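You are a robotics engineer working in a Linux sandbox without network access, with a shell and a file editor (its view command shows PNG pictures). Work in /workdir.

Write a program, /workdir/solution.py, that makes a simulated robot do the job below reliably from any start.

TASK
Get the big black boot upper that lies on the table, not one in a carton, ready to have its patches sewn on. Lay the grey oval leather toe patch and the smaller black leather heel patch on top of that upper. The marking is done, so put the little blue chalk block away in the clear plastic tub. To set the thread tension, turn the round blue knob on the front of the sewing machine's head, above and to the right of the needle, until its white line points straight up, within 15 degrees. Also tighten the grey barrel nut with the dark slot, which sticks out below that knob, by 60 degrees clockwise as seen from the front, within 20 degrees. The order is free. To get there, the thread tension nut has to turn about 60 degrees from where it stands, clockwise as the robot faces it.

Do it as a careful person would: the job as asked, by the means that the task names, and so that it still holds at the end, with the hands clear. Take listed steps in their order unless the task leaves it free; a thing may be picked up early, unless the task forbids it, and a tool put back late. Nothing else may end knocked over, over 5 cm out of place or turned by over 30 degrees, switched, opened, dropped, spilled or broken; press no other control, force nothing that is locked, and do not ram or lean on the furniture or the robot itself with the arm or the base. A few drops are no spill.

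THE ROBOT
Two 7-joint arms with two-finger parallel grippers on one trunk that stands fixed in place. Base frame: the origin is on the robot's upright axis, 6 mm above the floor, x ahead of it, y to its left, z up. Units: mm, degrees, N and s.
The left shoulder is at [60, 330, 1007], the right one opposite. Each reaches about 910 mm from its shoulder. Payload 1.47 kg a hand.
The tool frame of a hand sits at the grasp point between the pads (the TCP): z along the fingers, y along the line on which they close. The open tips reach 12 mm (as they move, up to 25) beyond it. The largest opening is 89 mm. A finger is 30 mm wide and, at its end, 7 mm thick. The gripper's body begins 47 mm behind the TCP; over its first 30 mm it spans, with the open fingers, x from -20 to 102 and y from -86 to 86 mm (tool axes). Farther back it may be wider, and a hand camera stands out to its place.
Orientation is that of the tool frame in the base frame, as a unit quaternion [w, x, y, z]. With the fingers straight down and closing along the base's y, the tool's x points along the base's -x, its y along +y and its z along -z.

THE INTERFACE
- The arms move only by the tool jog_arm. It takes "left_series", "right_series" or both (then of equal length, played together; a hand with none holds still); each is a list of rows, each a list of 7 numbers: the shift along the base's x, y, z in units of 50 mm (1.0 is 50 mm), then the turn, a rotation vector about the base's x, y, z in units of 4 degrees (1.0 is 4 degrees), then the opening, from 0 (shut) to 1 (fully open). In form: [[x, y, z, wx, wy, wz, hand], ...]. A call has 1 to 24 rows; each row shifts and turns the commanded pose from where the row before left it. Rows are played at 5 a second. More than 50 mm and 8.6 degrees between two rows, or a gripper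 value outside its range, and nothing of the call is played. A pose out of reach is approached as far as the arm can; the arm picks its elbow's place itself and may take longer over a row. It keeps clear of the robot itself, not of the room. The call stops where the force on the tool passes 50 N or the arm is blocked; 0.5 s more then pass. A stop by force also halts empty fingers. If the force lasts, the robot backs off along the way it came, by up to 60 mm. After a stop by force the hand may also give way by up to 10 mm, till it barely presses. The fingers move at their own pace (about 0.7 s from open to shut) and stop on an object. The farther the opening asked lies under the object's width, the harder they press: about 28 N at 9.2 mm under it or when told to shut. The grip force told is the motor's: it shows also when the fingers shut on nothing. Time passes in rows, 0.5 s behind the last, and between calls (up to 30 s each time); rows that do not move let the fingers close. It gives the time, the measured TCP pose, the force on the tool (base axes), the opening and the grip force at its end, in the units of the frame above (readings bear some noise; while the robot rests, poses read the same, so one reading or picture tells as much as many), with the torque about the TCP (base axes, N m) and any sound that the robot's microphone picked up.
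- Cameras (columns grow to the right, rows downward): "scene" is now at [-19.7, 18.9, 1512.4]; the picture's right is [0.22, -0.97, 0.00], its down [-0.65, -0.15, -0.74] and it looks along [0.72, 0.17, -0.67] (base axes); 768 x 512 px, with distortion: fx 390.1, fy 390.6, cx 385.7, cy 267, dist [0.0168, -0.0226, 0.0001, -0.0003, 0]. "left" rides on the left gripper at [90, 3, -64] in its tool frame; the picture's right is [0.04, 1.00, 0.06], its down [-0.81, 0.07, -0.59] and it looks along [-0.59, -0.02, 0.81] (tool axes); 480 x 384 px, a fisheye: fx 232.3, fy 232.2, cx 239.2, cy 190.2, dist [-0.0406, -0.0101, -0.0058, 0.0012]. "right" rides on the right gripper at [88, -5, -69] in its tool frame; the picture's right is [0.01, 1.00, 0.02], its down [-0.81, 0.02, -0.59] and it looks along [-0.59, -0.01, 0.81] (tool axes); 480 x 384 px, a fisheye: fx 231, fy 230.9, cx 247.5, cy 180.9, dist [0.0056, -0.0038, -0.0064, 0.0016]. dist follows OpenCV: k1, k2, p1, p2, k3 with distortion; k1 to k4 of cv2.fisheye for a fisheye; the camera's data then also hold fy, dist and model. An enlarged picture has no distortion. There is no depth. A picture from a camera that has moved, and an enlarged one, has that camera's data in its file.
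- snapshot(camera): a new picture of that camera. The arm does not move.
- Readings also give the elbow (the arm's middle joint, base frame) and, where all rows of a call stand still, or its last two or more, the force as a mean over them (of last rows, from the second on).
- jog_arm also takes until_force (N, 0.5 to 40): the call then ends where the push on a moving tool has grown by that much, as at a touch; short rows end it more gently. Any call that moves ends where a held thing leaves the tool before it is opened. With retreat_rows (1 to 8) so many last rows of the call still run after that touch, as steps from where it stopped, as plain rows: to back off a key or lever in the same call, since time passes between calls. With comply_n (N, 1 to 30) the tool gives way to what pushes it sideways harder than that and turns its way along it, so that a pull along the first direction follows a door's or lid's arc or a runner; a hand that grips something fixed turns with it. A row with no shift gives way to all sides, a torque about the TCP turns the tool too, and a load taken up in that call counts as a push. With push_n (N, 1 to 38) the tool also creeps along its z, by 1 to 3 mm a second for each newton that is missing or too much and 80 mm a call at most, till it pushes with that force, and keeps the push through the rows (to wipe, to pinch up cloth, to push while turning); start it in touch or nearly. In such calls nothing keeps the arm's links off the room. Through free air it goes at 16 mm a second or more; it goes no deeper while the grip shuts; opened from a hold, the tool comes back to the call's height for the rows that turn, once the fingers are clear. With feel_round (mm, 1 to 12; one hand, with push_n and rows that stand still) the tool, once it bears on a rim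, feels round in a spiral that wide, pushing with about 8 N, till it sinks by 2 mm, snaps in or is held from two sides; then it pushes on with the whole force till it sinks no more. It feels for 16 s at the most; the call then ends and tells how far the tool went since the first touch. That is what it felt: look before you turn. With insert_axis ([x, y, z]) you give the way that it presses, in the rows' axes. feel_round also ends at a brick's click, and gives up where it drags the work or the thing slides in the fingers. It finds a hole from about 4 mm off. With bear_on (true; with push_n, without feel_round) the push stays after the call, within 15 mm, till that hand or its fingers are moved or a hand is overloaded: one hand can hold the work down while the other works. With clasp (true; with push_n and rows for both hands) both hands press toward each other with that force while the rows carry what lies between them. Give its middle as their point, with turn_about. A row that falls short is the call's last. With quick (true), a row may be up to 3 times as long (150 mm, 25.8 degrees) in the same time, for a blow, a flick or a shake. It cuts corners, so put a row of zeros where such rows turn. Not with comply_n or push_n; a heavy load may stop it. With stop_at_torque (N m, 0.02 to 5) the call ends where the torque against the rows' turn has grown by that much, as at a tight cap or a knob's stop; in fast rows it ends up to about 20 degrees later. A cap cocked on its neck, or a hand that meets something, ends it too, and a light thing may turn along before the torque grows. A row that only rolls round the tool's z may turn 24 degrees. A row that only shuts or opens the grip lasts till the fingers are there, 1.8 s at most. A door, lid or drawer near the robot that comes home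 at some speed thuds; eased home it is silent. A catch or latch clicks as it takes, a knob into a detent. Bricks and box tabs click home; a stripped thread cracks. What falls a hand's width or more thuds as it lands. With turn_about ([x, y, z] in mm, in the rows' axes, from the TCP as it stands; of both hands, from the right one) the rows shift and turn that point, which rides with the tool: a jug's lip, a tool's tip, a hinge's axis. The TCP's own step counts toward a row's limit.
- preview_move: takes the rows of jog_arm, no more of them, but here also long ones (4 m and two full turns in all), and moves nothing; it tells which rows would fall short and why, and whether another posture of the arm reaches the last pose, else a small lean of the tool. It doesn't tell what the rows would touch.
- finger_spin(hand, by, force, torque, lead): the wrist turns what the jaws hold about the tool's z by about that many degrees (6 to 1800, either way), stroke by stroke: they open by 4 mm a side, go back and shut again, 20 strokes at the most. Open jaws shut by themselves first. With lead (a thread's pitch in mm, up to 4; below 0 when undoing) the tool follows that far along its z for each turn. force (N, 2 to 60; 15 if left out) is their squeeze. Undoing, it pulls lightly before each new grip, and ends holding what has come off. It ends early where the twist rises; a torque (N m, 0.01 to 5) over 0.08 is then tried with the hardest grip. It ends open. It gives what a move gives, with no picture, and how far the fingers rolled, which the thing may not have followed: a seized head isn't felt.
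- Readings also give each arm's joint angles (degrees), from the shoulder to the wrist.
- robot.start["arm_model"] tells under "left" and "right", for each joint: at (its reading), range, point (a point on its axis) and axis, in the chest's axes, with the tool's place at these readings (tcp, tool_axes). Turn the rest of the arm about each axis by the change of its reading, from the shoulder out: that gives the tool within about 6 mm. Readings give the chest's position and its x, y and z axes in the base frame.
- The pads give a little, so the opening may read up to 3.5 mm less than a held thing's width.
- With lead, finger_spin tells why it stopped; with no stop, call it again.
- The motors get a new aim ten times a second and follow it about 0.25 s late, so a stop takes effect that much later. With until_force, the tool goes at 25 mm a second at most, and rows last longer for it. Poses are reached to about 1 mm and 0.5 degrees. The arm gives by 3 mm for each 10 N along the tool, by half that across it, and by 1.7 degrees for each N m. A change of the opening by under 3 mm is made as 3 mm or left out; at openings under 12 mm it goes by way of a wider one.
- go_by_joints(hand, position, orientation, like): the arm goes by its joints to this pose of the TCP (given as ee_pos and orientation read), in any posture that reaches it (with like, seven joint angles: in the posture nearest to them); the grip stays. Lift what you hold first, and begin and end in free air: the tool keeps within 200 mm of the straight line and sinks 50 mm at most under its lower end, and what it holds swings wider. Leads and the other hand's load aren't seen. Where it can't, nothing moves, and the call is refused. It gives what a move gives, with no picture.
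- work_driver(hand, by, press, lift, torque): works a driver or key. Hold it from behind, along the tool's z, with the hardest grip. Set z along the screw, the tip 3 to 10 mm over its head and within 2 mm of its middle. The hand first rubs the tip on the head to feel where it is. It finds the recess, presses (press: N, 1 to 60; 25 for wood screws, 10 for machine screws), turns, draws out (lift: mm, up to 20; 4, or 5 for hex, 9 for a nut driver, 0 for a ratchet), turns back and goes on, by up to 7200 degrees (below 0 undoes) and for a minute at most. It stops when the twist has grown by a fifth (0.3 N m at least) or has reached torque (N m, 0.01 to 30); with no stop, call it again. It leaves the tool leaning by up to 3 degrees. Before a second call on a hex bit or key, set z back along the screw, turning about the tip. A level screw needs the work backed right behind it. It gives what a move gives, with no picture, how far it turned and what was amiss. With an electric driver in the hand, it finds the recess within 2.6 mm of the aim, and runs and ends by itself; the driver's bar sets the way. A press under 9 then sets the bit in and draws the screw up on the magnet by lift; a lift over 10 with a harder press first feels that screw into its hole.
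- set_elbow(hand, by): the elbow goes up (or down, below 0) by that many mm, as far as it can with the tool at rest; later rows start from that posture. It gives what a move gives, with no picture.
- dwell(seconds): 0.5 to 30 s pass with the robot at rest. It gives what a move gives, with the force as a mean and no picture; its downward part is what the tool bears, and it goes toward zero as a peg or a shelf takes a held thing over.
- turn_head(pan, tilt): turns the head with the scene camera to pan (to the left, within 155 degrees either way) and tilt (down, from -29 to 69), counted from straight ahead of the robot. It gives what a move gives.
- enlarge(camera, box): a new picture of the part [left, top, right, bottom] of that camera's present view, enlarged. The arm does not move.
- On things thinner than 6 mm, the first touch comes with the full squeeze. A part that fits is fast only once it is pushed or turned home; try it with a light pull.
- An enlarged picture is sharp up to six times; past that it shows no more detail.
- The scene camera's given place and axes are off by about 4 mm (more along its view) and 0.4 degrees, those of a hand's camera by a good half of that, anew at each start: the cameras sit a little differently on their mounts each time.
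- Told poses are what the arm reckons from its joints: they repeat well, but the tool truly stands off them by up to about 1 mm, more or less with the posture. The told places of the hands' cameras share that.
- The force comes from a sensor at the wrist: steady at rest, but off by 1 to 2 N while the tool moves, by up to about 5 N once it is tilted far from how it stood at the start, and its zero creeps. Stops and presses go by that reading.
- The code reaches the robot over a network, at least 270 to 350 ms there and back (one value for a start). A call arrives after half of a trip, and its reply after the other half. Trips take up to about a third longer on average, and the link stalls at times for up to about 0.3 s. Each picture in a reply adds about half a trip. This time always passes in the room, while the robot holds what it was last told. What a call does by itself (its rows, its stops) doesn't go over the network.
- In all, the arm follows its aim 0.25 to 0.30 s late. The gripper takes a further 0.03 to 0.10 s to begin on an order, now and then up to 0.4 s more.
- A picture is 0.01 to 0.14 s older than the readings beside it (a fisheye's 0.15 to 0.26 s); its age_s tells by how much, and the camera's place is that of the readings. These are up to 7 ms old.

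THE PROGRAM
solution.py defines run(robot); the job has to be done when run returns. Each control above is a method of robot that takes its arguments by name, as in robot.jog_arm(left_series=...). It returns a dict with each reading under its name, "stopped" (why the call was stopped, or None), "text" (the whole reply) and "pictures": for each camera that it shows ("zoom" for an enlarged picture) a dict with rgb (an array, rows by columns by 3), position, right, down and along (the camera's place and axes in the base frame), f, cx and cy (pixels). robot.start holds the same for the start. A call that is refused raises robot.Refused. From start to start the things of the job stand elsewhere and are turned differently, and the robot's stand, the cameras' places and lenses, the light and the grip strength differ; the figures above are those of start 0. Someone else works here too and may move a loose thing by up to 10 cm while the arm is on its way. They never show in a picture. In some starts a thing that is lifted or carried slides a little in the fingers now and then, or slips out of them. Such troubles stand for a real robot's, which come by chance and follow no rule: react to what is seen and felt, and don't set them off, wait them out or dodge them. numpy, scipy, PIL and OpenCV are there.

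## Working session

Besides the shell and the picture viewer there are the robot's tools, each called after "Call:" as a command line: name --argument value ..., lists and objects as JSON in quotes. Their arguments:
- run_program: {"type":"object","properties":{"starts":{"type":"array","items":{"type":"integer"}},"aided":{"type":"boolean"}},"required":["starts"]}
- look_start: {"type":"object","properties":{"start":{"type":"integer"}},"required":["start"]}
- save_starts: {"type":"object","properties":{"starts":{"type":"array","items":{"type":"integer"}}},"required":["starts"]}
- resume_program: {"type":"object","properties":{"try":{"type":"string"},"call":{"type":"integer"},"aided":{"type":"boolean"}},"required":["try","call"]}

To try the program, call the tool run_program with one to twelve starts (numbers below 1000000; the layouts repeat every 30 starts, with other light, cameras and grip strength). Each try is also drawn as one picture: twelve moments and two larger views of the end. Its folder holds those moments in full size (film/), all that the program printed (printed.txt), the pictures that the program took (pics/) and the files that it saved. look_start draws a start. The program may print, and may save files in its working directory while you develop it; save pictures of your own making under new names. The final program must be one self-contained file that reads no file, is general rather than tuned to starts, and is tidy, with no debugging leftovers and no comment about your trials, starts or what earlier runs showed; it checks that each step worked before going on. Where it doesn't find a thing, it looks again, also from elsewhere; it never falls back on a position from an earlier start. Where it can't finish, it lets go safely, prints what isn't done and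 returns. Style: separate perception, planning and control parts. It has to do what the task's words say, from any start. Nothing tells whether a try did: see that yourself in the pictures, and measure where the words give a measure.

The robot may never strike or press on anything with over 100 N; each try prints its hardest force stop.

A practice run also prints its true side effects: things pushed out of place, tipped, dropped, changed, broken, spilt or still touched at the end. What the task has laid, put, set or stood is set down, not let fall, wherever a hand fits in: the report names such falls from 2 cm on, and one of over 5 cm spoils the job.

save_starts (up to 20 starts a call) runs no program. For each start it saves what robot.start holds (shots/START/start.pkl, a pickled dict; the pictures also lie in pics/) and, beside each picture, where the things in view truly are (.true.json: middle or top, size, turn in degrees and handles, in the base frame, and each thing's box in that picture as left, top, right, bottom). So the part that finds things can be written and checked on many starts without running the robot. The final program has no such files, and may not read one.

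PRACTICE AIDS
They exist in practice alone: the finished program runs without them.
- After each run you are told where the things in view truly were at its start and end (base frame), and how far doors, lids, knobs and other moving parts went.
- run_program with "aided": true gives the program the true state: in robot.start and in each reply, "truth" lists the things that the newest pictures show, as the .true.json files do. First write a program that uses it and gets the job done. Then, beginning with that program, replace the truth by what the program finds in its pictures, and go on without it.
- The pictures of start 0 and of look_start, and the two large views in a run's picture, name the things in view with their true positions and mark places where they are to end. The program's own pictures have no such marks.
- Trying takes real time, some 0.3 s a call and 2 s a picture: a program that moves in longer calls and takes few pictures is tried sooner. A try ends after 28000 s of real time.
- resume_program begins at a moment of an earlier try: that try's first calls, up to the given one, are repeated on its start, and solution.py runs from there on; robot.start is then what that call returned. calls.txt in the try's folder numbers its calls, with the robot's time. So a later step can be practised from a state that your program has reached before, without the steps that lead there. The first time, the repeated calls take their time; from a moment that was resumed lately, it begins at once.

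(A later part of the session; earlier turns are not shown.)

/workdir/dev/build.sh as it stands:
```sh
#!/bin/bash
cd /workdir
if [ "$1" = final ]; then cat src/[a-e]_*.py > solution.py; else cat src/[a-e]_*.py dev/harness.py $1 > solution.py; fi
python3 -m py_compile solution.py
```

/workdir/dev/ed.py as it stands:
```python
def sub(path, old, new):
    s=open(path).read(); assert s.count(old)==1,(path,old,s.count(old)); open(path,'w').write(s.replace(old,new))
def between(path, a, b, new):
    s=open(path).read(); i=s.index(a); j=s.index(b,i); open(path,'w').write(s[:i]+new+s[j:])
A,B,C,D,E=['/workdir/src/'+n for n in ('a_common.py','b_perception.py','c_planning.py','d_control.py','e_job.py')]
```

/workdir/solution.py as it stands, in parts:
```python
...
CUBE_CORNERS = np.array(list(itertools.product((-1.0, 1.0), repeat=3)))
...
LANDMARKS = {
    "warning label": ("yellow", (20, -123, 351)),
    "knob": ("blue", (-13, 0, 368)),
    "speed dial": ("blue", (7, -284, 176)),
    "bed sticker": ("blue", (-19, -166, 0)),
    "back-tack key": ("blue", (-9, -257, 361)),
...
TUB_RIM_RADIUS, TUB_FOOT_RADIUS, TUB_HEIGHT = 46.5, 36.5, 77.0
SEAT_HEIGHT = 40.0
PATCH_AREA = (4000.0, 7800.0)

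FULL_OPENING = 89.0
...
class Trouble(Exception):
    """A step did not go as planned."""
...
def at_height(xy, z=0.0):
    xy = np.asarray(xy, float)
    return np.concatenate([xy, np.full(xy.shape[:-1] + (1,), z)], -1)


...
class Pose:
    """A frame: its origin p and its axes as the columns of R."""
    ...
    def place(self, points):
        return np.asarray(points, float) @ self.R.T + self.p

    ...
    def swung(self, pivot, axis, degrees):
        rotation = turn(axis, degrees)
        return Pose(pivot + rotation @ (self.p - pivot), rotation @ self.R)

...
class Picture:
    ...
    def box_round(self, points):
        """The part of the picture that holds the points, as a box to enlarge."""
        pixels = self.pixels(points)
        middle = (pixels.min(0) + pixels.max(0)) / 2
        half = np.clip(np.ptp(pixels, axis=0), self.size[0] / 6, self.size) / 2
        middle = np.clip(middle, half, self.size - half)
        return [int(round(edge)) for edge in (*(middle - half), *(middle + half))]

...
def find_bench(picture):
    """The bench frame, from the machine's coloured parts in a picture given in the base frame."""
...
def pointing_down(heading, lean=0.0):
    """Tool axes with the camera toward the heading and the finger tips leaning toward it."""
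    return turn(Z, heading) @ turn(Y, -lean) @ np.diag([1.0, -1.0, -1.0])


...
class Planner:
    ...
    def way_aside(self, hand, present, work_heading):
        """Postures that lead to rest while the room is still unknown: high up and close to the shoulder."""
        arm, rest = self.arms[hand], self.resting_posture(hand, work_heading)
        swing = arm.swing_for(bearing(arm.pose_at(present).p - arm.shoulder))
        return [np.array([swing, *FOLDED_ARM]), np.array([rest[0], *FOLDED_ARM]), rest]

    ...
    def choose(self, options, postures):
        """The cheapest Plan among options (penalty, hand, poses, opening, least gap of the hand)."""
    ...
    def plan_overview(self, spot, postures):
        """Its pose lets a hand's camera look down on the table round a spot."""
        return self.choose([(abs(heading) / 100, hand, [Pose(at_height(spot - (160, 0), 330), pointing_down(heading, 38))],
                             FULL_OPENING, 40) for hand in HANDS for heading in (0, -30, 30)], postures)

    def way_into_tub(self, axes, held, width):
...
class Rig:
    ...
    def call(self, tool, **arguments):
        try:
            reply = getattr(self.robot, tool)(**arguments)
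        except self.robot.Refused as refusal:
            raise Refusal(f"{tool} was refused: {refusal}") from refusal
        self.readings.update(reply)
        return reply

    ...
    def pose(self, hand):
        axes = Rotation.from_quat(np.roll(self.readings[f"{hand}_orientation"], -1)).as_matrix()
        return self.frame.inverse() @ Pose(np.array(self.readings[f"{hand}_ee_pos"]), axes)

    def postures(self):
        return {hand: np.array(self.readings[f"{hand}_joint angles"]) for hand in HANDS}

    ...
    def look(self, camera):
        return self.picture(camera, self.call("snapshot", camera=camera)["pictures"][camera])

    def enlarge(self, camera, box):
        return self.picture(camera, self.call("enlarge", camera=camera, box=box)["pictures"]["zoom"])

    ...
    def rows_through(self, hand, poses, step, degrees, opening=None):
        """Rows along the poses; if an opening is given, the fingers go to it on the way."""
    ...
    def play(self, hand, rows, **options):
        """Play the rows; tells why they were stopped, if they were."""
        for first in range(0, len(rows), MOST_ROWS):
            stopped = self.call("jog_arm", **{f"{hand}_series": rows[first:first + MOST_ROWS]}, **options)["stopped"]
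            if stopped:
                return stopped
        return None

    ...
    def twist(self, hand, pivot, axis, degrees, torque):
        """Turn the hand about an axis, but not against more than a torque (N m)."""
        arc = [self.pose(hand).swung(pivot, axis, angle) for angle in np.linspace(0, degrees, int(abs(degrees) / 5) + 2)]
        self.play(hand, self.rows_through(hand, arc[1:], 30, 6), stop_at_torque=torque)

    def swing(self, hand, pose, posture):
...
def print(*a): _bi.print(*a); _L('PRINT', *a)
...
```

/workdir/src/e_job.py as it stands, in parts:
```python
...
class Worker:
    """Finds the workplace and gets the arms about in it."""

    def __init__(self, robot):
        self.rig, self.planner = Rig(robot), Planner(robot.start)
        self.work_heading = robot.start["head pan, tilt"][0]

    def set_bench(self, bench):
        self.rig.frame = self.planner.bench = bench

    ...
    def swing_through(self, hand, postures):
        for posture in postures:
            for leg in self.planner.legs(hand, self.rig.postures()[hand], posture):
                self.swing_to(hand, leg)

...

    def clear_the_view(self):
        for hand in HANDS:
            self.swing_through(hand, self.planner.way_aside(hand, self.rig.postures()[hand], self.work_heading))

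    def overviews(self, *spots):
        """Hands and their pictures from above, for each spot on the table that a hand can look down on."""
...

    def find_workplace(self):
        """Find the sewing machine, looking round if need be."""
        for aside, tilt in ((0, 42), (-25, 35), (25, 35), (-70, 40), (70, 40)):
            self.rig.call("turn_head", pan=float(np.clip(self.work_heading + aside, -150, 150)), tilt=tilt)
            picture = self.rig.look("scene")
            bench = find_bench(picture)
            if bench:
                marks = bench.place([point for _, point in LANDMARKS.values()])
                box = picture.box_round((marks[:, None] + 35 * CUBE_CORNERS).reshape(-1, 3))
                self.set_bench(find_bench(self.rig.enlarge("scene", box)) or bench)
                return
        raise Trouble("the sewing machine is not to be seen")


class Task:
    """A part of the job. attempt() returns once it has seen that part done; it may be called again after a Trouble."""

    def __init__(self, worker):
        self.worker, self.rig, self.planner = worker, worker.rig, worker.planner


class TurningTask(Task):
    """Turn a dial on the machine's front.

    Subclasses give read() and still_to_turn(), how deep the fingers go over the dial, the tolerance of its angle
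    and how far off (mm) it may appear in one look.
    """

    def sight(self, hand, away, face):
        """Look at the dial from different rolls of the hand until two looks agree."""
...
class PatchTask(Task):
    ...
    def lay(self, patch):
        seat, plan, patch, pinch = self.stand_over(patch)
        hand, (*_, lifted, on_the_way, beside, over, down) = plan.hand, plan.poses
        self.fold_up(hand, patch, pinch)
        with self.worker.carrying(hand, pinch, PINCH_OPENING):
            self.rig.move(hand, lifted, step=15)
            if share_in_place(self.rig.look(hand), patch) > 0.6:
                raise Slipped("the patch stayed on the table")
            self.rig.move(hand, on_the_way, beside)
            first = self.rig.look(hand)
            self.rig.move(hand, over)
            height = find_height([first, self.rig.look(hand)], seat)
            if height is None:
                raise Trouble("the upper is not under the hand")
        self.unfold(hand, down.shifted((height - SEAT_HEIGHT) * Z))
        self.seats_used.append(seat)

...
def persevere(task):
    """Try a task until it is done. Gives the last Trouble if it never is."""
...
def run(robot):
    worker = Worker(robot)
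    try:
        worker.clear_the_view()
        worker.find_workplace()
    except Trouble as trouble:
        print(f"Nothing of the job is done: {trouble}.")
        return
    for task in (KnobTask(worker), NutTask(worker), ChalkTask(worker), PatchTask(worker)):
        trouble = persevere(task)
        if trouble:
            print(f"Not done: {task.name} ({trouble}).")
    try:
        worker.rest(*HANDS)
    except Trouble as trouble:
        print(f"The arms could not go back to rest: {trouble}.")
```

```bash
cd /workdir && cp -r src src_v4 && cat > /tmp/e1.py <<'EOF'
import sys; sys.path.insert(0,'/workdir/dev')
from ed import *
sub(E,"""            if height is None:
                raise Trouble("the upper is not under the hand")""","""            if height is None or height < LOWEST_SEAT:
                raise Trouble("the upper is not under the hand")""")
sub(A,"SEAT_HEIGHT = 40.0\n","SEAT_HEIGHT, LOWEST_SEAT = 40.0, 12.0      # of the upper's leather where the patches go\n")
sub(E,'''    def clear_the_view(self):
        for hand in HANDS:
            self.swing_through(hand, self.planner.way_aside(hand, self.rig.postures()[hand], self.work_heading))

''','')
between(E,'''
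    def find_workplace(self):''','''

class Task:''','')
sub(E,'''class TurningTask(Task):''','''class FindingTask(Task):
    name = "finding the sewing machine"

    def clear_the_view(self):
        for hand, posture in self.rig.postures().items():
            self.worker.swing_through(hand, self.planner.way_aside(hand, posture, self.worker.work_heading))

    def attempt(self):
        """The head looks round if need be."""
        self.clear_the_view()
        for aside, tilt in ((0, 42), (-25, 35), (25, 35), (-70, 40), (70, 40)):
            self.rig.call("turn_head", pan=float(np.clip(self.worker.work_heading + aside, -150, 150)), tilt=tilt)
            picture = self.rig.look("scene")
            bench = find_bench(picture)
            if bench:
                marks = bench.place([point for _, point in LANDMARKS.values()])
                box = picture.box_round((marks[:, None] + 35 * CUBE_CORNERS).reshape(-1, 3))
                self.worker.set_bench(find_bench(self.rig.enlarge("scene", box)) or bench)
                return
        raise Trouble("the sewing machine is not to be seen")


class TurningTask(Task):''')
sub(E,'"""Finds the workplace and gets the arms about in it."""','"""Gets the arms about in the workplace."""')
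between(E,'''    try:
        worker.clear_the_view()''','''    for task in (KnobTask''','''    trouble = persevere(FindingTask(worker))
    if trouble:
        print(f"Nothing of the job is done: {trouble}.")
        return
''')
sub(C,'''        return self.choose([(abs(heading) / 100, hand, [Pose(at_height(spot - (160, 0), 330), pointing_down(heading, 38))],
                             FULL_OPENING, 40) for hand in HANDS for heading in (0, -30, 30)], postures)
''','''        place = at_height(spot - (160, 0), 330)
        return self.choose([(abs(heading) / 100, hand, [Pose(place, pointing_down(heading, 38))], FULL_OPENING, 40)
                            for hand in HANDS for heading in (0, -30, 30)], postures)
''')
sub(D,'''        arc = [self.pose(hand).swung(pivot, axis, angle) for angle in np.linspace(0, degrees, int(abs(degrees) / 5) + 2)]
        self.play(hand, self.rows_through(hand, arc[1:], 30, 6), stop_at_torque=torque)
''','''        angles = np.linspace(0, degrees, int(abs(degrees) / 5) + 2)[1:]
        arc = [self.pose(hand).swung(pivot, axis, angle) for angle in angles]
        self.play(hand, self.rows_through(hand, arc, 30, 6), stop_at_torque=torque)
''')
EOF
python3 /tmp/e1.py && dev/build.sh && awk 'length>120{print FILENAME": "FNR}' src/*.py; python3 -m pyflakes solution.py 2>&1 | head; sed -n 60,115p src/e_job.py
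```

```text
python3.13: No module named pyflakes
    @contextmanager
    def carrying(self, hand, taken_at, opening):
        """If the way fails with the load still in the hand, set it down again where it was taken."""
        try:
            yield
        except Slipped:
            raise
        except Trouble:
            self.rig.move(hand, drawn_back(self.rig.pose(hand)), hover_over(taken_at))
            self.rig.creep(hand, taken_at)
            self.rig.set_fingers(hand, opening)
            raise

    def overviews(self, *spots):
        """Hands and their pictures from above, for each spot on the table that a hand can look down on."""
        for spot in spots:
            try:
                plan = self.planner.plan_overview(np.array(spot, float), self.rig.postures())
            except Trouble:
                continue
            self.begin(plan)
            yield plan.hand, self.rig.look(plan.hand)


class Task:
    """A part of the job. attempt() returns once it has seen that part done; it may be called again after a Trouble."""

    def __init__(self, worker):
        self.worker, self.rig, self.planner = worker, worker.rig, worker.planner


class FindingTask(Task):
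    name = "finding the sewing machine"

    def clear_the_view(self):
        for hand, posture in self.rig.postures().items():
            self.worker.swing_through(hand, self.planner.way_aside(hand, posture, self.worker.work_heading))

    def attempt(self):
        """The head looks round if need be."""
        self.clear_the_view()
        for aside, tilt in ((0, 42), (-25, 35), (25, 35), (-70, 40), (70, 40)):
            self.rig.call("turn_head", pan=float(np.clip(self.worker.work_heading + aside, -150, 150)), tilt=tilt)
            picture = self.rig.look("scene")
            bench = find_bench(picture)
            if bench:
                marks = bench.place([point for _, point in LANDMARKS.values()])
                box = picture.box_round((marks[:, None] + 35 * CUBE_CORNERS).reshape(-1, 3))
                self.worker.set_bench(find_bench(self.rig.enlarge("scene", box)) or bench)
                return
        raise Trouble("the sewing machine is not to be seen")


class TurningTask(Task):
    """Turn a dial on the machine's front.
```

Call:
run_program --starts '[70,75,62,61,63,65,66,67]' --aided true

```text
start 70: the simulator could not run this start; take another

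start 75: the simulator could not run this start; take another

start 62: the simulator could not run this start; take another

start 61: the simulator could not run this start; take another

start 63: the simulator could not run this start; take another

start 65: the simulator could not run this start; take another

start 66: the simulator could not run this start; take another

start 67: the simulator could not run this start; take another
```

```bash
cd /workdir && ls -t runs | head -12; df -h /workdir /tmp | cat; du -sh runs shots 2>/dev/null; python3 -c "
import importlib.util
s=importlib.util.spec_from_file_location('s','solution.py'); m=importlib.util.module_from_spec(s)
import os,sys; os.chdir('/tmp'); sys.modules['s']=m; s.loader.exec_module(m); print(m.run)"
```

```text
028_start40
028_start45
028_start32
028_start47
028_start44
028_start30
028_start41
028_start34
027_start9
022_start9
021_start9
020_start14
Filesystem      Size  Used Avail Use% Mounted on
/dev/vda        252G  2.7G   79G   4% /
/dev/vda        252G  2.7G   79G   4% /
967M	runs
325M	shots
<function run at 0x7f8063acefc0>
```

Call:
run_program --starts '[70]' --aided true

```text
start 70: the program ran to its end; ended at 386 s after 198 calls; force stops 0; side effects: none; picture: runs/030_start70/film.png
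truly, at the start (base frame, mm): grey toe patch middle [484.0, -438.0, 753.0], its own corners [[457.0, -485.0, 753.0], [523.0, -476.0, 753.0], [500.0, -393.0, 753.0], [456.0, -399.0, 753.0]], 100% lying open; boot upper at the machine middle [581.0, 9.0, 770.0], its own corners [[347.0, 51.0, 698.0], [357.0, -200.0, 712.0], [836.0, -39.0, 757.0], [702.0, 160.0, 753.0]], 93% lying open; black heel patch middle [476.0, -288.0, 753.0], its own corners [[448.0, -333.0, 753.0], [508.0, -330.0, 753.0], [495.0, -244.0, 753.0], [452.0, -246.0, 753.0]], 100% lying open; blue chalk holder middle [652.0, 299.0, 767.0], turned -136.0 degrees; clear tub middle [863.0, 373.0, 792.0], turned -1.0 degrees; blue pre-tension knob middle [563.0, -205.0, 1120.0], turned to -70.0 degrees (shut -90.0, open 90.0); thread tension nut middle [562.0, -159.0, 1049.0], turned to 0.0 degrees (shut -90.0, open 90.0); half-stitch key middle [586.0, -142.0, 1025.0], slid to -0.0 (shut 0.0, open 2.0); large stitch key middle [586.0, -142.0, 1005.0], slid to -0.0 (shut 0.0, open 2.0); counter reset key middle [581.0, -426.0, 1112.0], slid to -0.0 (shut 0.0, open 2.0); back-tack key middle [583.0, -462.0, 1112.0], slid to -0.0 (shut 0.0, open 2.0); presser bar middle [615.0, -86.0, 979.0], slid to -0.0 (shut 0.0, open 12.0); foot lifter lever middle [681.0, -40.0, 1062.0], turned to 0.0 degrees (shut 0.0, open 60.0); power switch middle [582.0, -501.0, 1115.0], turned to 12.0 degrees (shut -12.0, open 12.0); roller foot middle [610.0, -81.0, 949.0], turned to -0.0 degrees (shut 0.0, open 360.0); hook cover middle [624.0, -133.0, 917.0], turned to -0.0 degrees (shut 0.0, open 120.0)
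truly, at the end (base frame, mm): grey toe patch middle [481.0, -27.0, 784.0], its own corners [[462.0, -77.0, 777.0], [525.0, -58.0, 785.0], [490.0, 20.0, 790.0], [448.0, 8.0, 781.0]], 100% lying open; boot upper at the machine middle [579.0, 11.0, 769.0], its own corners [[344.0, 56.0, 699.0], [357.0, -195.0, 704.0], [834.0, -39.0, 754.0], [701.0, 162.0, 753.0]], 92% lying open; black heel patch middle [563.0, 26.0, 800.0], its own corners [[550.0, -23.0, 787.0], [606.0, -3.0, 791.0], [569.0, 73.0, 809.0], [528.0, 59.0, 807.0]], 100% lying open; blue chalk holder middle [878.0, 380.0, 771.0], turned -162.0 degrees; clear tub middle [863.0, 373.0, 792.0], turned -1.0 degrees; blue pre-tension knob middle [563.0, -205.0, 1120.0], turned to -0.3 degrees (shut -90.0, open 90.0); thread tension nut middle [562.0, -159.0, 1049.0], turned to 59.7 degrees (shut -90.0, open 90.0)
truly, parts that move: blue pre-tension knob turns from -90 (shut) to 90 (open) degrees: -70 at the start, -70 to -0.3 on the way, -0.3 at the end; thread tension nut turns from -90 (shut) to 90 (open) degrees: 0 at the start, 0 to 59.7 on the way, 59.7 at the end; half-stitch key slides from 0 (shut) to 2 (open) mm: -0 at the start, -0 to -0 on the way, -0 at the end; large stitch key slides from 0 (shut) to 2 (open) mm: -0 at the start, -0 to -0 on the way, -0 at the end; counter reset key slides from 0 (shut) to 2 (open) mm: -0 at the start, -0 to -0 on the way, -0 at the end; back-tack key slides from 0 (shut) to 2 (open) mm: -0 at the start, -0 to -0 on the way, -0 at the end; presser bar slides from 0 (shut) to 12 (open) mm: -0 at the start, -0 to -0 on the way, -0 at the end; foot lifter lever turns from 0 (shut) to 60 (open) degrees: 0 at the start, 0 to 0 on the way, 0 at the end
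```

Call:
run_program --starts '[75,62,61,63,65,66,67]' --aided true

```text
start 75: the program ran to its end; ended at 377 s after 205 calls; force stops 0; side effects: none; picture: runs/031_start75/film.png
truly, at the start (base frame, mm): grey toe patch middle [567.0, 312.0, 751.0], its own corners [[584.0, 260.0, 751.0], [621.0, 316.0, 751.0], [543.0, 354.0, 751.0], [519.0, 316.0, 751.0]], 100% lying open; boot upper at the machine middle [294.0, 679.0, 768.0], its own corners [[109.0, 530.0, 696.0], [305.0, 373.0, 709.0], [498.0, 839.0, 755.0], [259.0, 870.0, 751.0]], 93% lying open; black heel patch middle [449.0, 404.0, 751.0], its own corners [[464.0, 354.0, 751.0], [501.0, 401.0, 751.0], [428.0, 448.0, 751.0], [401.0, 414.0, 751.0]], 100% lying open; blue chalk holder middle [57.0, 736.0, 764.0], turned 152.0 degrees; clear tub middle [163.0, 1066.0, 788.0], turned -75.0 degrees; blue pre-tension knob middle [444.0, 525.0, 1118.0], turned to -70.0 degrees (shut -90.0, open 90.0); thread tension nut middle [408.0, 554.0, 1047.0], turned to 0.0 degrees (shut -90.0, open 90.0); thread take-up middle [386.0, 590.0, 1162.0], slid to -0.0 (shut 0.0, open 45.0); counter reset key middle [621.0, 393.0, 1110.0], slid to -0.0 (shut 0.0, open 2.0); needle lamp key middle [426.0, 572.0, 1021.0], slid to -0.0 (shut 0.0, open 2.0); half-stitch key middle [411.0, 584.0, 1022.0], slid to -0.0 (shut 0.0, open 2.0); back-tack key middle [650.0, 371.0, 1110.0], slid to -0.0 (shut 0.0, open 2.0); large stitch key middle [411.0, 583.0, 1003.0], slid to -0.0 (shut 0.0, open 2.0); power switch middle [679.0, 345.0, 1113.0], turned to 12.0 degrees (shut -12.0, open 12.0)
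truly, at the end (base frame, mm): grey toe patch middle [246.0, 587.0, 782.0], its own corners [[274.0, 542.0, 775.0], [297.0, 604.0, 784.0], [213.0, 622.0, 787.0], [198.0, 581.0, 776.0]], 100% lying open; boot upper at the machine middle [290.0, 678.0, 766.0], its own corners [[101.0, 532.0, 695.0], [298.0, 376.0, 700.0], [495.0, 836.0, 751.0], [257.0, 869.0, 751.0]], 92% lying open; black heel patch middle [272.0, 681.0, 797.0], its own corners [[280.0, 630.0, 787.0], [322.0, 672.0, 783.0], [259.0, 727.0, 805.0], [227.0, 697.0, 804.0]], 100% lying open; blue chalk holder middle [161.0, 1086.0, 768.0], turned 88.0 degrees; clear tub middle [161.0, 1069.0, 788.0], turned -74.0 degrees; blue pre-tension knob middle [444.0, 525.0, 1118.0], turned to -0.3 degrees (shut -90.0, open 90.0); thread tension nut middle [408.0, 554.0, 1047.0], turned to 58.3 degrees (shut -90.0, open 90.0)
truly, parts that move: blue pre-tension knob turns from -90 (shut) to 90 (open) degrees: -70 at the start, -70 to -0.3 on the way, -0.3 at the end; thread tension nut turns from -90 (shut) to 90 (open) degrees: 0 at the start, 0 to 58.3 on the way, 58.3 at the end; thread take-up slides from 0 (shut) to 45 (open) mm: -0 at the start, -0 to -0 on the way, -0 at the end; counter reset key slides from 0 (shut) to 2 (open) mm: -0 at the start, -0 to -0 on the way, -0 at the end; needle lamp key slides from 0 (shut) to 2 (open) mm: -0 at the start, -0 to -0 on the way, -0 at the end; half-stitch key slides from 0 (shut) to 2 (open) mm: -0 at the start, -0 to -0 on the way, -0 at the end; back-tack key slides from 0 (shut) to 2 (open) mm: -0 at the start, -0 to -0 on the way, -0 at the end; large stitch key slides from 0 (shut) to 2 (open) mm: -0 at the start, -0 to -0 on the way, -0 at the end

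start 62: the program ran to its end; ended at 374 s after 202 calls; force stops 0; side effects: none; picture: runs/031_start62/film.png
truly, at the start (base frame, mm): grey toe patch middle [605.0, 260.0, 769.0], its own corners [[617.0, 207.0, 769.0], [659.0, 259.0, 769.0], [586.0, 304.0, 769.0], [558.0, 269.0, 769.0]], 100% lying open; boot upper at the machine middle [373.0, 654.0, 786.0], its own corners [[173.0, 526.0, 713.0], [351.0, 348.0, 727.0], [592.0, 792.0, 772.0], [358.0, 847.0, 769.0]], 93% lying open; black heel patch middle [497.0, 364.0, 769.0], its own corners [[508.0, 313.0, 769.0], [549.0, 355.0, 769.0], [481.0, 410.0, 769.0], [451.0, 379.0, 769.0]], 100% lying open; blue chalk holder middle [273.0, 926.0, 782.0], turned 21.0 degrees; clear tub middle [136.0, 904.0, 807.0], turned -6.0 degrees; blue pre-tension knob middle [505.0, 484.0, 1136.0], turned to -70.0 degrees (shut -90.0, open 90.0); thread tension nut middle [473.0, 518.0, 1064.0], turned to 0.0 degrees (shut -90.0, open 90.0); needle lamp key middle [492.0, 533.0, 1038.0], slid to -0.0 (shut 0.0, open 2.0); large stitch key middle [479.0, 546.0, 1021.0], slid to -0.0 (shut 0.0, open 2.0)
truly, at the end (base frame, mm): grey toe patch middle [317.0, 575.0, 802.0], its own corners [[353.0, 535.0, 796.0], [365.0, 599.0, 807.0], [279.0, 604.0, 809.0], [272.0, 562.0, 794.0]], 100% lying open; boot upper at the machine middle [368.0, 653.0, 784.0], its own corners [[165.0, 528.0, 712.0], [344.0, 351.0, 717.0], [589.0, 788.0, 769.0], [356.0, 847.0, 769.0]], 92% lying open; black heel patch middle [358.0, 642.0, 811.0], its own corners [[363.0, 591.0, 801.0], [407.0, 631.0, 795.0], [348.0, 688.0, 822.0], [315.0, 660.0, 822.0]], 100% lying open; blue chalk holder middle [201.0, 856.0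, 786.0], turned 73.0 degrees; clear tub middle [200.0, 860.0, 807.0], turned -8.0 degrees; blue pre-tension knob middle [505.0, 484.0, 1136.0], turned to -0.7 degrees (shut -90.0, open 90.0); thread tension nut middle [473.0, 518.0, 1064.0], turned to 59.6 degrees (shut -90.0, open 90.0)
truly, parts that move: blue pre-tension knob turns from -90 (shut) to 90 (open) degrees: -70 at the start, -70 to -0.7 on the way, -0.7 at the end; thread tension nut turns from -90 (shut) to 90 (open) degrees: 0 at the start, 0 to 59.6 on the way, 59.6 at the end; needle lamp key slides from 0 (shut) to 2 (open) mm: -0 at the start, -0 to -0 on the way, -0 at the end; large stitch key slides from 0 (shut) to 2 (open) mm: -0 at the start, -0 to -0 on the way, -0 at the end; thread take-up slides from 0 (shut) to 45 (open) mm: -0 at the start, -0 to -0 on the way, -0 at the end; half-stitch key slides from 0 (shut) to 2 (open) mm: -0 at the start, -0 to -0 on the way, -0 at the end; needle bar slides from 0 (shut) to 28 (open) mm: -0 at the start, -0 to -0 on the way, -0 at the end; presser bar slides from 0 (shut) to 12 (open) mm: -0 at the start, -0 to -0 on the way, -0 at the end
RETRY putting the chalk into the tub the tub is no longer where it was

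start 61: the program ran to its end; ended at 326 s after 173 calls; force stops 0; side effects: none; picture: runs/031_start61/film.png
truly, at the start (base frame, mm): grey toe patch middle [559.0, -280.0, 767.0], its own corners [[529.0, -325.0, 767.0], [595.0, -321.0, 767.0], [579.0, -236.0, 767.0], [534.0, -239.0, 767.0]], 100% lying open; boot upper at the machine middle [692.0, 158.0, 784.0], its own corners [[462.0, 218.0, 711.0], [452.0, -33.0, 725.0], [942.0, 90.0, 770.0], [824.0, 299.0, 766.0]], 93% lying open; black heel patch middle [563.0, -130.0, 767.0], its own corners [[532.0, -173.0, 767.0], [592.0, -174.0, 767.0], [586.0, -88.0, 767.0], [542.0, -87.0, 767.0]], 100% lying open; blue chalk holder middle [620.0, 472.0, 780.0], turned -24.0 degrees; clear tub middle [863.0, 482.0, 803.0], turned 84.0 degrees; blue pre-tension knob middle [657.0, -55.0, 1134.0], turned to -70.0 degrees (shut -90.0, open 90.0); thread tension nut middle [659.0, -8.0, 1062.0], turned to 0.0 degrees (shut -90.0, open 90.0); counter reset key middle [657.0, -276.0, 1126.0], slid to -0.0 (shut 0.0, open 2.0); back-tack key middle [656.0, -312.0, 1126.0], slid to -0.0 (shut 0.0, open 2.0); large stitch key middle [684.0, 7.0, 1018.0], slid to -0.0 (shut 0.0, open 2.0); power switch middle [652.0, -351.0, 1128.0], turned to 12.0 degrees (shut -12.0, open 12.0)
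truly, at the end (base frame, mm): grey toe patch middle [590.0, 119.0, 795.0], its own corners [[582.0, 66.0, 791.0], [639.0, 99.0, 798.0], [588.0, 167.0, 800.0], [550.0, 146.0, 790.0]], 100% lying open; boot upper at the machine middle [687.0, 161.0, 781.0], its own corners [[458.0, 226.0, 708.0], [449.0, -25.0, 714.0], [936.0, 90.0, 767.0], [821.0, 301.0, 766.0]], 92% lying open; black heel patch middle [671.0, 161.0, 808.0], its own corners [[638.0, 121.0, 798.0], [697.0, 118.0, 792.0], [697.0, 200.0, 820.0], [653.0, 204.0, 818.0]], 100% lying open; blue chalk holder middle [875.0, 488.0, 783.0], turned 16.0 degrees; clear tub middle [865.0, 483.0, 803.0], turned 83.0 degrees; blue pre-tension knob middle [657.0, -55.0, 1134.0], turned to -0.2 degrees (shut -90.0, open 90.0); thread tension nut middle [659.0, -8.0, 1062.0], turned to 59.5 degrees (shut -90.0, open 90.0)
truly, parts that move: blue pre-tension knob turns from -90 (shut) to 90 (open) degrees: -70 at the start, -70 to -0.2 on the way, -0.2 at the end; thread tension nut turns from -90 (shut) to 90 (open) degrees: 0 at the start, 0 to 59.5 on the way, 59.5 at the end; counter reset key slides from 0 (shut) to 2 (open) mm: -0 at the start, -0 to -0 on the way, -0 at the end; back-tack key slides from 0 (shut) to 2 (open) mm: -0 at the start, -0 to -0 on the way, -0 at the end; large stitch key slides from 0 (shut) to 2 (open) mm: -0 at the start, -0 to -0 on the way, -0 at the end; power switch turns from -12 (shut) to 12 (open) degrees: 12 at the start, 12 to 12 on the way, 12 at the end; presser bar slides from 0 (shut) to 12 (open) mm: -0 at the start, -0 to -0 on the way, -0 at the end; roller foot turns from 0 (shut) to 360 (open) degrees: -0 at the start, -0 to -0 on the way, -0 at the end

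start 63: the program ran to its end; ended at 307 s after 170 calls; force stops 0; side effects: none; picture: runs/031_start63/film.png
truly, at the start (base frame, mm): grey toe patch middle [631.0, -245.0, 759.0], its own corners [[605.0, -293.0, 759.0], [670.0, -282.0, 759.0], [646.0, -200.0, 759.0], [602.0, -207.0, 759.0]], 100% lying open; boot upper at the machine middle [718.0, 204.0, 776.0], its own corners [[483.0, 240.0, 704.0], [499.0, -11.0, 718.0], [974.0, 161.0, 763.0], [836.0, 358.0, 759.0]], 93% lying open; black heel patch middle [619.0, -96.0, 759.0], its own corners [[593.0, -141.0, 759.0], [652.0, -137.0, 759.0], [638.0, -51.0, 759.0], [594.0, -54.0, 759.0]], 100% lying open; blue chalk holder middle [681.0, 472.0, 772.0], turned 45.0 degrees; clear tub middle [808.0, 523.0, 796.0], turned -2.0 degrees; blue pre-tension knob middle [705.0, -11.0, 1126.0], turned to -70.0 degrees (shut -90.0, open 90.0); thread tension nut middle [703.0, 35.0, 1055.0], turned to 0.0 degrees (shut -90.0, open 90.0); counter reset key middle [727.0, -231.0, 1118.0], slid to -0.0 (shut 0.0, open 2.0); back-tack key middle [730.0, -267.0, 1118.0], slid to -0.0 (shut 0.0, open 2.0); power switch middle [731.0, -306.0, 1121.0], turned to 12.0 degrees (shut -12.0, open 12.0); large stitch key middle [726.0, 53.0, 1011.0], slid to -0.0 (shut 0.0, open 2.0)
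truly, at the end (base frame, mm): grey toe patch middle [604.0, 162.0, 785.0], its own corners [[598.0, 108.0, 781.0], [654.0, 142.0, 791.0], [601.0, 210.0, 790.0], [564.0, 187.0, 778.0]], 100% lying open; boot upper at the machine middle [710.0, 209.0, 773.0], its own corners [[479.0, 254.0, 698.0], [493.0, 2.0, 701.0], [964.0, 159.0, 759.0], [832.0, 360.0, 759.0]], 92% lying open; black heel patch middle [698.0, 205.0, 800.0], its own corners [[665.0, 165.0, 791.0], [724.0, 162.0, 783.0], [724.0, 244.0, 811.0], [681.0, 248.0, 813.0]], 100% lying open; blue chalk holder middle [821.0, 527.0, 776.0], turned 14.0 degrees; clear tub middle [810.0, 524.0, 796.0], turned -2.0 degrees; blue pre-tension knob middle [705.0, -11.0, 1126.0], turned to -0.0 degrees (shut -90.0, open 90.0); thread tension nut middle [703.0, 35.0, 1055.0], turned to 59.9 degrees (shut -90.0, open 90.0)
truly, parts that move: blue pre-tension knob turns from -90 (shut) to 90 (open) degrees: -70 at the start, -70 to -0 on the way, -0 at the end; thread tension nut turns from -90 (shut) to 90 (open) degrees: 0 at the start, 0 to 59.9 on the way, 59.9 at the end; counter reset key slides from 0 (shut) to 2 (open) mm: -0 at the start, -0 to -0 on the way, -0 at the end; back-tack key slides from 0 (shut) to 2 (open) mm: -0 at the start, -0 to -0 on the way, -0 at the end; power switch turns from -12 (shut) to 12 (open) degrees: 12 at the start, 12 to 12 on the way, 12 at the end; large stitch key slides from 0 (shut) to 2 (open) mm: -0 at the start, -0 to -0 on the way, -0 at the end; thread take-up slides from 0 (shut) to 45 (open) mm: -0 at the start, -0 to -0 on the way, -0 at the end; half-stitch key slides from 0 (shut) to 2 (open) mm: -0 at the start, -0 to -0 on the way, -0 at the end

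start 65: the program ran to its end; ended at 438 s after 187 calls; force stops 0; side effects: none; picture: runs/031_start65/film.png
truly, at the start (base frame, mm): grey toe patch middle [535.0, -300.0, 767.0], its own corners [[502.0, -343.0, 767.0], [568.0, -343.0, 767.0], [558.0, -258.0, 767.0], [513.0, -258.0, 767.0]], 100% lying open; boot upper at the machine middle [696.0, 129.0, 784.0], its own corners [[470.0, 203.0, 712.0], [444.0, -47.0, 725.0], [941.0, 45.0, 771.0], [836.0, 261.0, 767.0]], 93% lying open; black heel patch middle [549.0, -151.0, 767.0], its own corners [[515.0, -191.0, 767.0], [574.0, -197.0, 767.0], [574.0, -110.0, 767.0], [531.0, -106.0, 767.0]], 100% lying open; blue chalk holder middle [612.0, 402.0, 780.0], turned -37.0 degrees; clear tub middle [688.0, 483.0, 803.0], turned 117.0 degrees; blue pre-tension knob middle [647.0, -81.0, 1134.0], turned to -70.0 degrees (shut -90.0, open 90.0); thread tension nut middle [653.0, -35.0, 1063.0], turned to 0.0 degrees (shut -90.0, open 90.0); counter reset key middle [633.0, -302.0, 1126.0], slid to -0.0 (shut 0.0, open 2.0); back-tack key middle [630.0, -338.0, 1126.0], slid to -0.0 (shut 0.0, open 2.0)
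truly, at the end (base frame, mm): grey toe patch middle [535.0, -300.0, 767.0], its own corners [[502.0, -343.0, 767.0], [568.0, -343.0, 767.0], [558.0, -258.0, 767.0], [513.0, -258.0, 767.0]], 100% lying open; boot upper at the machine middle [696.0, 129.0, 784.0], its own corners [[470.0, 203.0, 712.0], [444.0, -47.0, 725.0], [941.0, 45.0, 771.0], [836.0, 261.0, 767.0]], 93% lying open; black heel patch middle [549.0, -151.0, 767.0], its own corners [[515.0, -191.0, 767.0], [574.0, -197.0, 767.0], [574.0, -110.0, 767.0], [531.0, -106.0, 767.0]], 100% lying open; blue chalk holder middle [686.0, 482.0, 784.0], turned 13.0 degrees; clear tub middle [688.0, 483.0, 803.0], turned 117.0 degrees; blue pre-tension knob middle [647.0, -81.0, 1134.0], turned to -1.0 degrees (shut -90.0, open 90.0); thread tension nut middle [653.0, -35.0, 1063.0], turned to 59.6 degrees (shut -90.0, open 90.0)
truly, parts that move: blue pre-tension knob turns from -90 (shut) to 90 (open) degrees: -70 at the start, -70 to -1 on the way, -1 at the end; thread tension nut turns from -90 (shut) to 90 (open) degrees: 0 at the start, 0 to 59.6 on the way, 59.6 at the end; counter reset key slides from 0 (shut) to 2 (open) mm: -0 at the start, -0 to -0 on the way, -0 at the end; back-tack key slides from 0 (shut) to 2 (open) mm: -0 at the start, -0 to -0 on the way, -0 at the end; presser bar slides from 0 (shut) to 12 (open) mm: -0 at the start, -0 to -0 on the way, -0 at the end; roller foot turns from 0 (shut) to 360 (open) degrees: -0 at the start, -0 to -0 on the way, -0 at the end; needle bar slides from 0 (shut) to 28 (open) mm: -0 at the start, -0 to -0 on the way, -0 at the end; thread take-up slides from 0 (shut) to 45 (open) mm: -0 at the start, -0 to -0 on the way, -0 at the end
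RETRY laying both patches on the upper the patch is no longer where it was
RETRY laying both patches on the upper the patch is no longer where it was
RETRY laying both patches on the upper the patch stayed on the table
RETRY laying both patches on the upper the patch stayed on the table
RETRY laying both patches on the upper the patch is no longer where it was
RETRY laying both patches on the upper the patch is no longer where it was
RETRY laying both patches on the upper the patch is no longer where it was
RETRY laying both patches on the upper the patch is no longer where it was
Not done: laying both patches on the upper (the patch is no longer where it was).

start 66: the program ran to its end; ended at 359 s after 192 calls; force stops 0; side effects: none; picture: runs/031_start66/film.png
truly, at the start (base frame, mm): grey toe patch middle [591.0, -214.0, 755.0], its own corners [[564.0, -261.0, 755.0], [630.0, -251.0, 755.0], [606.0, -168.0, 755.0], [562.0, -175.0, 755.0]], 100% lying open; boot upper at the machine middle [683.0, 235.0, 772.0], its own corners [[448.0, 273.0, 700.0], [461.0, 23.0, 713.0], [938.0, 190.0, 759.0], [801.0, 387.0, 755.0]], 93% lying open; black heel patch middle [581.0, -64.0, 755.0], its own corners [[554.0, -109.0, 755.0], [613.0, -105.0, 755.0], [600.0, -19.0, 755.0], [556.0, -22.0, 755.0]], 100% lying open; blue chalk holder middle [630.0, 583.0, 769.0], turned -105.0 degrees; clear tub middle [820.0, 499.0, 793.0], turned -32.0 degrees; blue pre-tension knob middle [667.0, 20.0, 1122.0], turned to -70.0 degrees (shut -90.0, open 90.0); thread tension nut middle [666.0, 66.0, 1051.0], turned to 0.0 degrees (shut -90.0, open 90.0); counter reset key middle [687.0, -200.0, 1114.0], slid to -0.0 (shut 0.0, open 2.0); back-tack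 key middle [690.0, -236.0, 1114.0], slid to -0.0 (shut 0.0, open 2.0); power switch middle [690.0, -275.0, 1117.0], turned to 12.0 degrees (shut -12.0, open 12.0)
truly, at the end (base frame, mm): grey toe patch middle [583.0, 192.0, 784.0], its own corners [[562.0, 142.0, 777.0], [626.0, 159.0, 785.0], [593.0, 238.0, 791.0], [550.0, 227.0, 782.0]], 100% lying open; boot upper at the machine middle [675.0, 239.0, 769.0], its own corners [[444.0, 286.0, 694.0], [456.0, 34.0, 698.0], [929.0, 188.0, 755.0], [797.0, 389.0, 755.0]], 92% lying open; black heel patch middle [669.0, 226.0, 793.0], its own corners [[641.0, 183.0, 782.0], [699.0, 187.0, 774.0], [690.0, 268.0, 805.0], [646.0, 267.0, 806.0]], 100% lying open; blue chalk holder middle [837.0, 497.0, 767.0], turned 109.0 degrees; clear tub middle [823.0, 496.0, 793.0], turned -32.0 degrees; blue pre-tension knob middle [667.0, 20.0, 1122.0], turned to -1.0 degrees (shut -90.0, open 90.0); thread tension nut middle [666.0, 66.0, 1051.0], turned to 59.7 degrees (shut -90.0, open 90.0)
truly, parts that move: blue pre-tension knob turns from -90 (shut) to 90 (open) degrees: -70 at the start, -70 to -1 on the way, -1 at the end; thread tension nut turns from -90 (shut) to 90 (open) degrees: 0 at the start, 0 to 59.7 on the way, 59.7 at the end; counter reset key slides from 0 (shut) to 2 (open) mm: -0 at the start, -0 to -0 on the way, -0 at the end; back-tack key slides from 0 (shut) to 2 (open) mm: -0 at the start, -0 to -0 on the way, -0 at the end; power switch turns from -12 (shut) to 12 (open) degrees: 12 at the start, 12 to 12 on the way, 12 at the end; presser bar slides from 0 (shut) to 12 (open) mm: -0 at the start, -0 to -0 on the way, -0 at the end; roller foot turns from 0 (shut) to 360 (open) degrees: -0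 at the start, -0 to -0 on the way, -0 at the end; needle bar slides from 0 (shut) to 28 (open) mm: -0 at the start, -0 to -0 on the way, -0 at the end
RETRY putting the chalk into the tub it slipped out of the fingers

start 67: the program ran to its end; ended at 339 s after 191 calls; force stops 0; side effects: none; picture: runs/031_start67/film.png
truly, at the start (base frame, mm): grey toe patch middle [538.0, -267.0, 759.0], its own corners [[506.0, -311.0, 759.0], [573.0, -308.0, 759.0], [558.0, -224.0, 759.0], [513.0, -226.0, 759.0]], 100% lying open; boot upper at the machine middle [676.0, 169.0, 776.0], its own corners [[447.0, 232.0, 704.0], [434.0, -19.0, 717.0], [925.0, 97.0, 763.0], [810.0, 308.0, 759.0]], 93% lying open; black heel patch middle [544.0, -117.0, 759.0], its own corners [[512.0, -160.0, 759.0], [572.0, -162.0, 759.0], [567.0, -75.0, 759.0], [523.0, -73.0, 759.0]], 100% lying open; blue chalk holder middle [595.0, 480.0, 773.0], turned 40.0 degrees; clear tub middle [864.0, 508.0, 797.0], turned -173.0 degrees; blue pre-tension knob middle [638.0, -43.0, 1126.0], turned to -70.0 degrees (shut -90.0, open 90.0); thread tension nut middle [642.0, 3.0, 1055.0], turned to 0.0 degrees (shut -90.0, open 90.0); counter reset key middle [635.0, -264.0, 1118.0], slid to -0.0 (shut 0.0, open 2.0); back-tack key middle [634.0, -300.0, 1118.0], slid to -0.0 (shut 0.0, open 2.0); power switch middle [630.0, -339.0, 1121.0], turned to 12.0 degrees (shut -12.0, open 12.0)
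truly, at the end (base frame, mm): grey toe patch middle [562.0, 139.0, 786.0], its own corners [[556.0, 85.0, 782.0], [613.0, 120.0, 791.0], [559.0, 187.0, 789.0], [522.0, 163.0, 778.0]], 100% lying open; boot upper at the machine middle [670.0, 174.0, 773.0], its own corners [[444.0, 245.0, 699.0], [429.0, -6.0, 702.0], [916.0, 96.0, 759.0], [807.0, 310.0, 759.0]], 92% lying open; black heel patch middle [652.0, 183.0, 803.0], its own corners [[615.0, 147.0, 793.0], [673.0, 137.0, 790.0], [681.0, 220.0, 812.0], [638.0, 229.0, 809.0]], 100% lying open; blue chalk holder middle [875.0, 511.0, 771.0], turned 54.0 degrees; clear tub middle [865.0, 508.0, 797.0], turned -173.0 degrees; blue pre-tension knob middle [638.0, -43.0, 1126.0], turned to -0.9 degrees (shut -90.0, open 90.0); thread tension nut middle [642.0, 3.0, 1055.0], turned to 59.6 degrees (shut -90.0, open 90.0); brown pull tab middle [540.0, -708.0, 759.0], its own corners [[478.0, -692.0, 759.0], [477.0, -719.0, 759.0], [602.0, -724.0, 759.0], [603.0, -697.0, 759.0]], 100% lying open
truly, parts that move: blue pre-tension knob turns from -90 (shut) to 90 (open) degrees: -70 at the start, -70.3 to -0.9 on the way, -0.9 at the end; thread tension nut turns from -90 (shut) to 90 (open) degrees: 0 at the start, 0 to 59.6 on the way, 59.6 at the end; counter reset key slides from 0 (shut) to 2 (open) mm: -0 at the start, -0 to -0 on the way, -0 at the end; back-tack key slides from 0 (shut) to 2 (open) mm: -0 at the start, -0 to -0 on the way, -0 at the end; power switch turns from -12 (shut) to 12 (open) degrees: 12 at the start, 12 to 12 on the way, 12 at the end; presser bar slides from 0 (shut) to 12 (open) mm: -0 at the start, -0 to -0 on the way, -0 at the end; roller foot turns from 0 (shut) to 360 (open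) degrees: -0 at the start, -0 to -0 on the way, -0 at the end; half-stitch key slides from 0 (shut) to 2 (open) mm: -0 at the start, -0 to -0 on the way, -0 at the end
```

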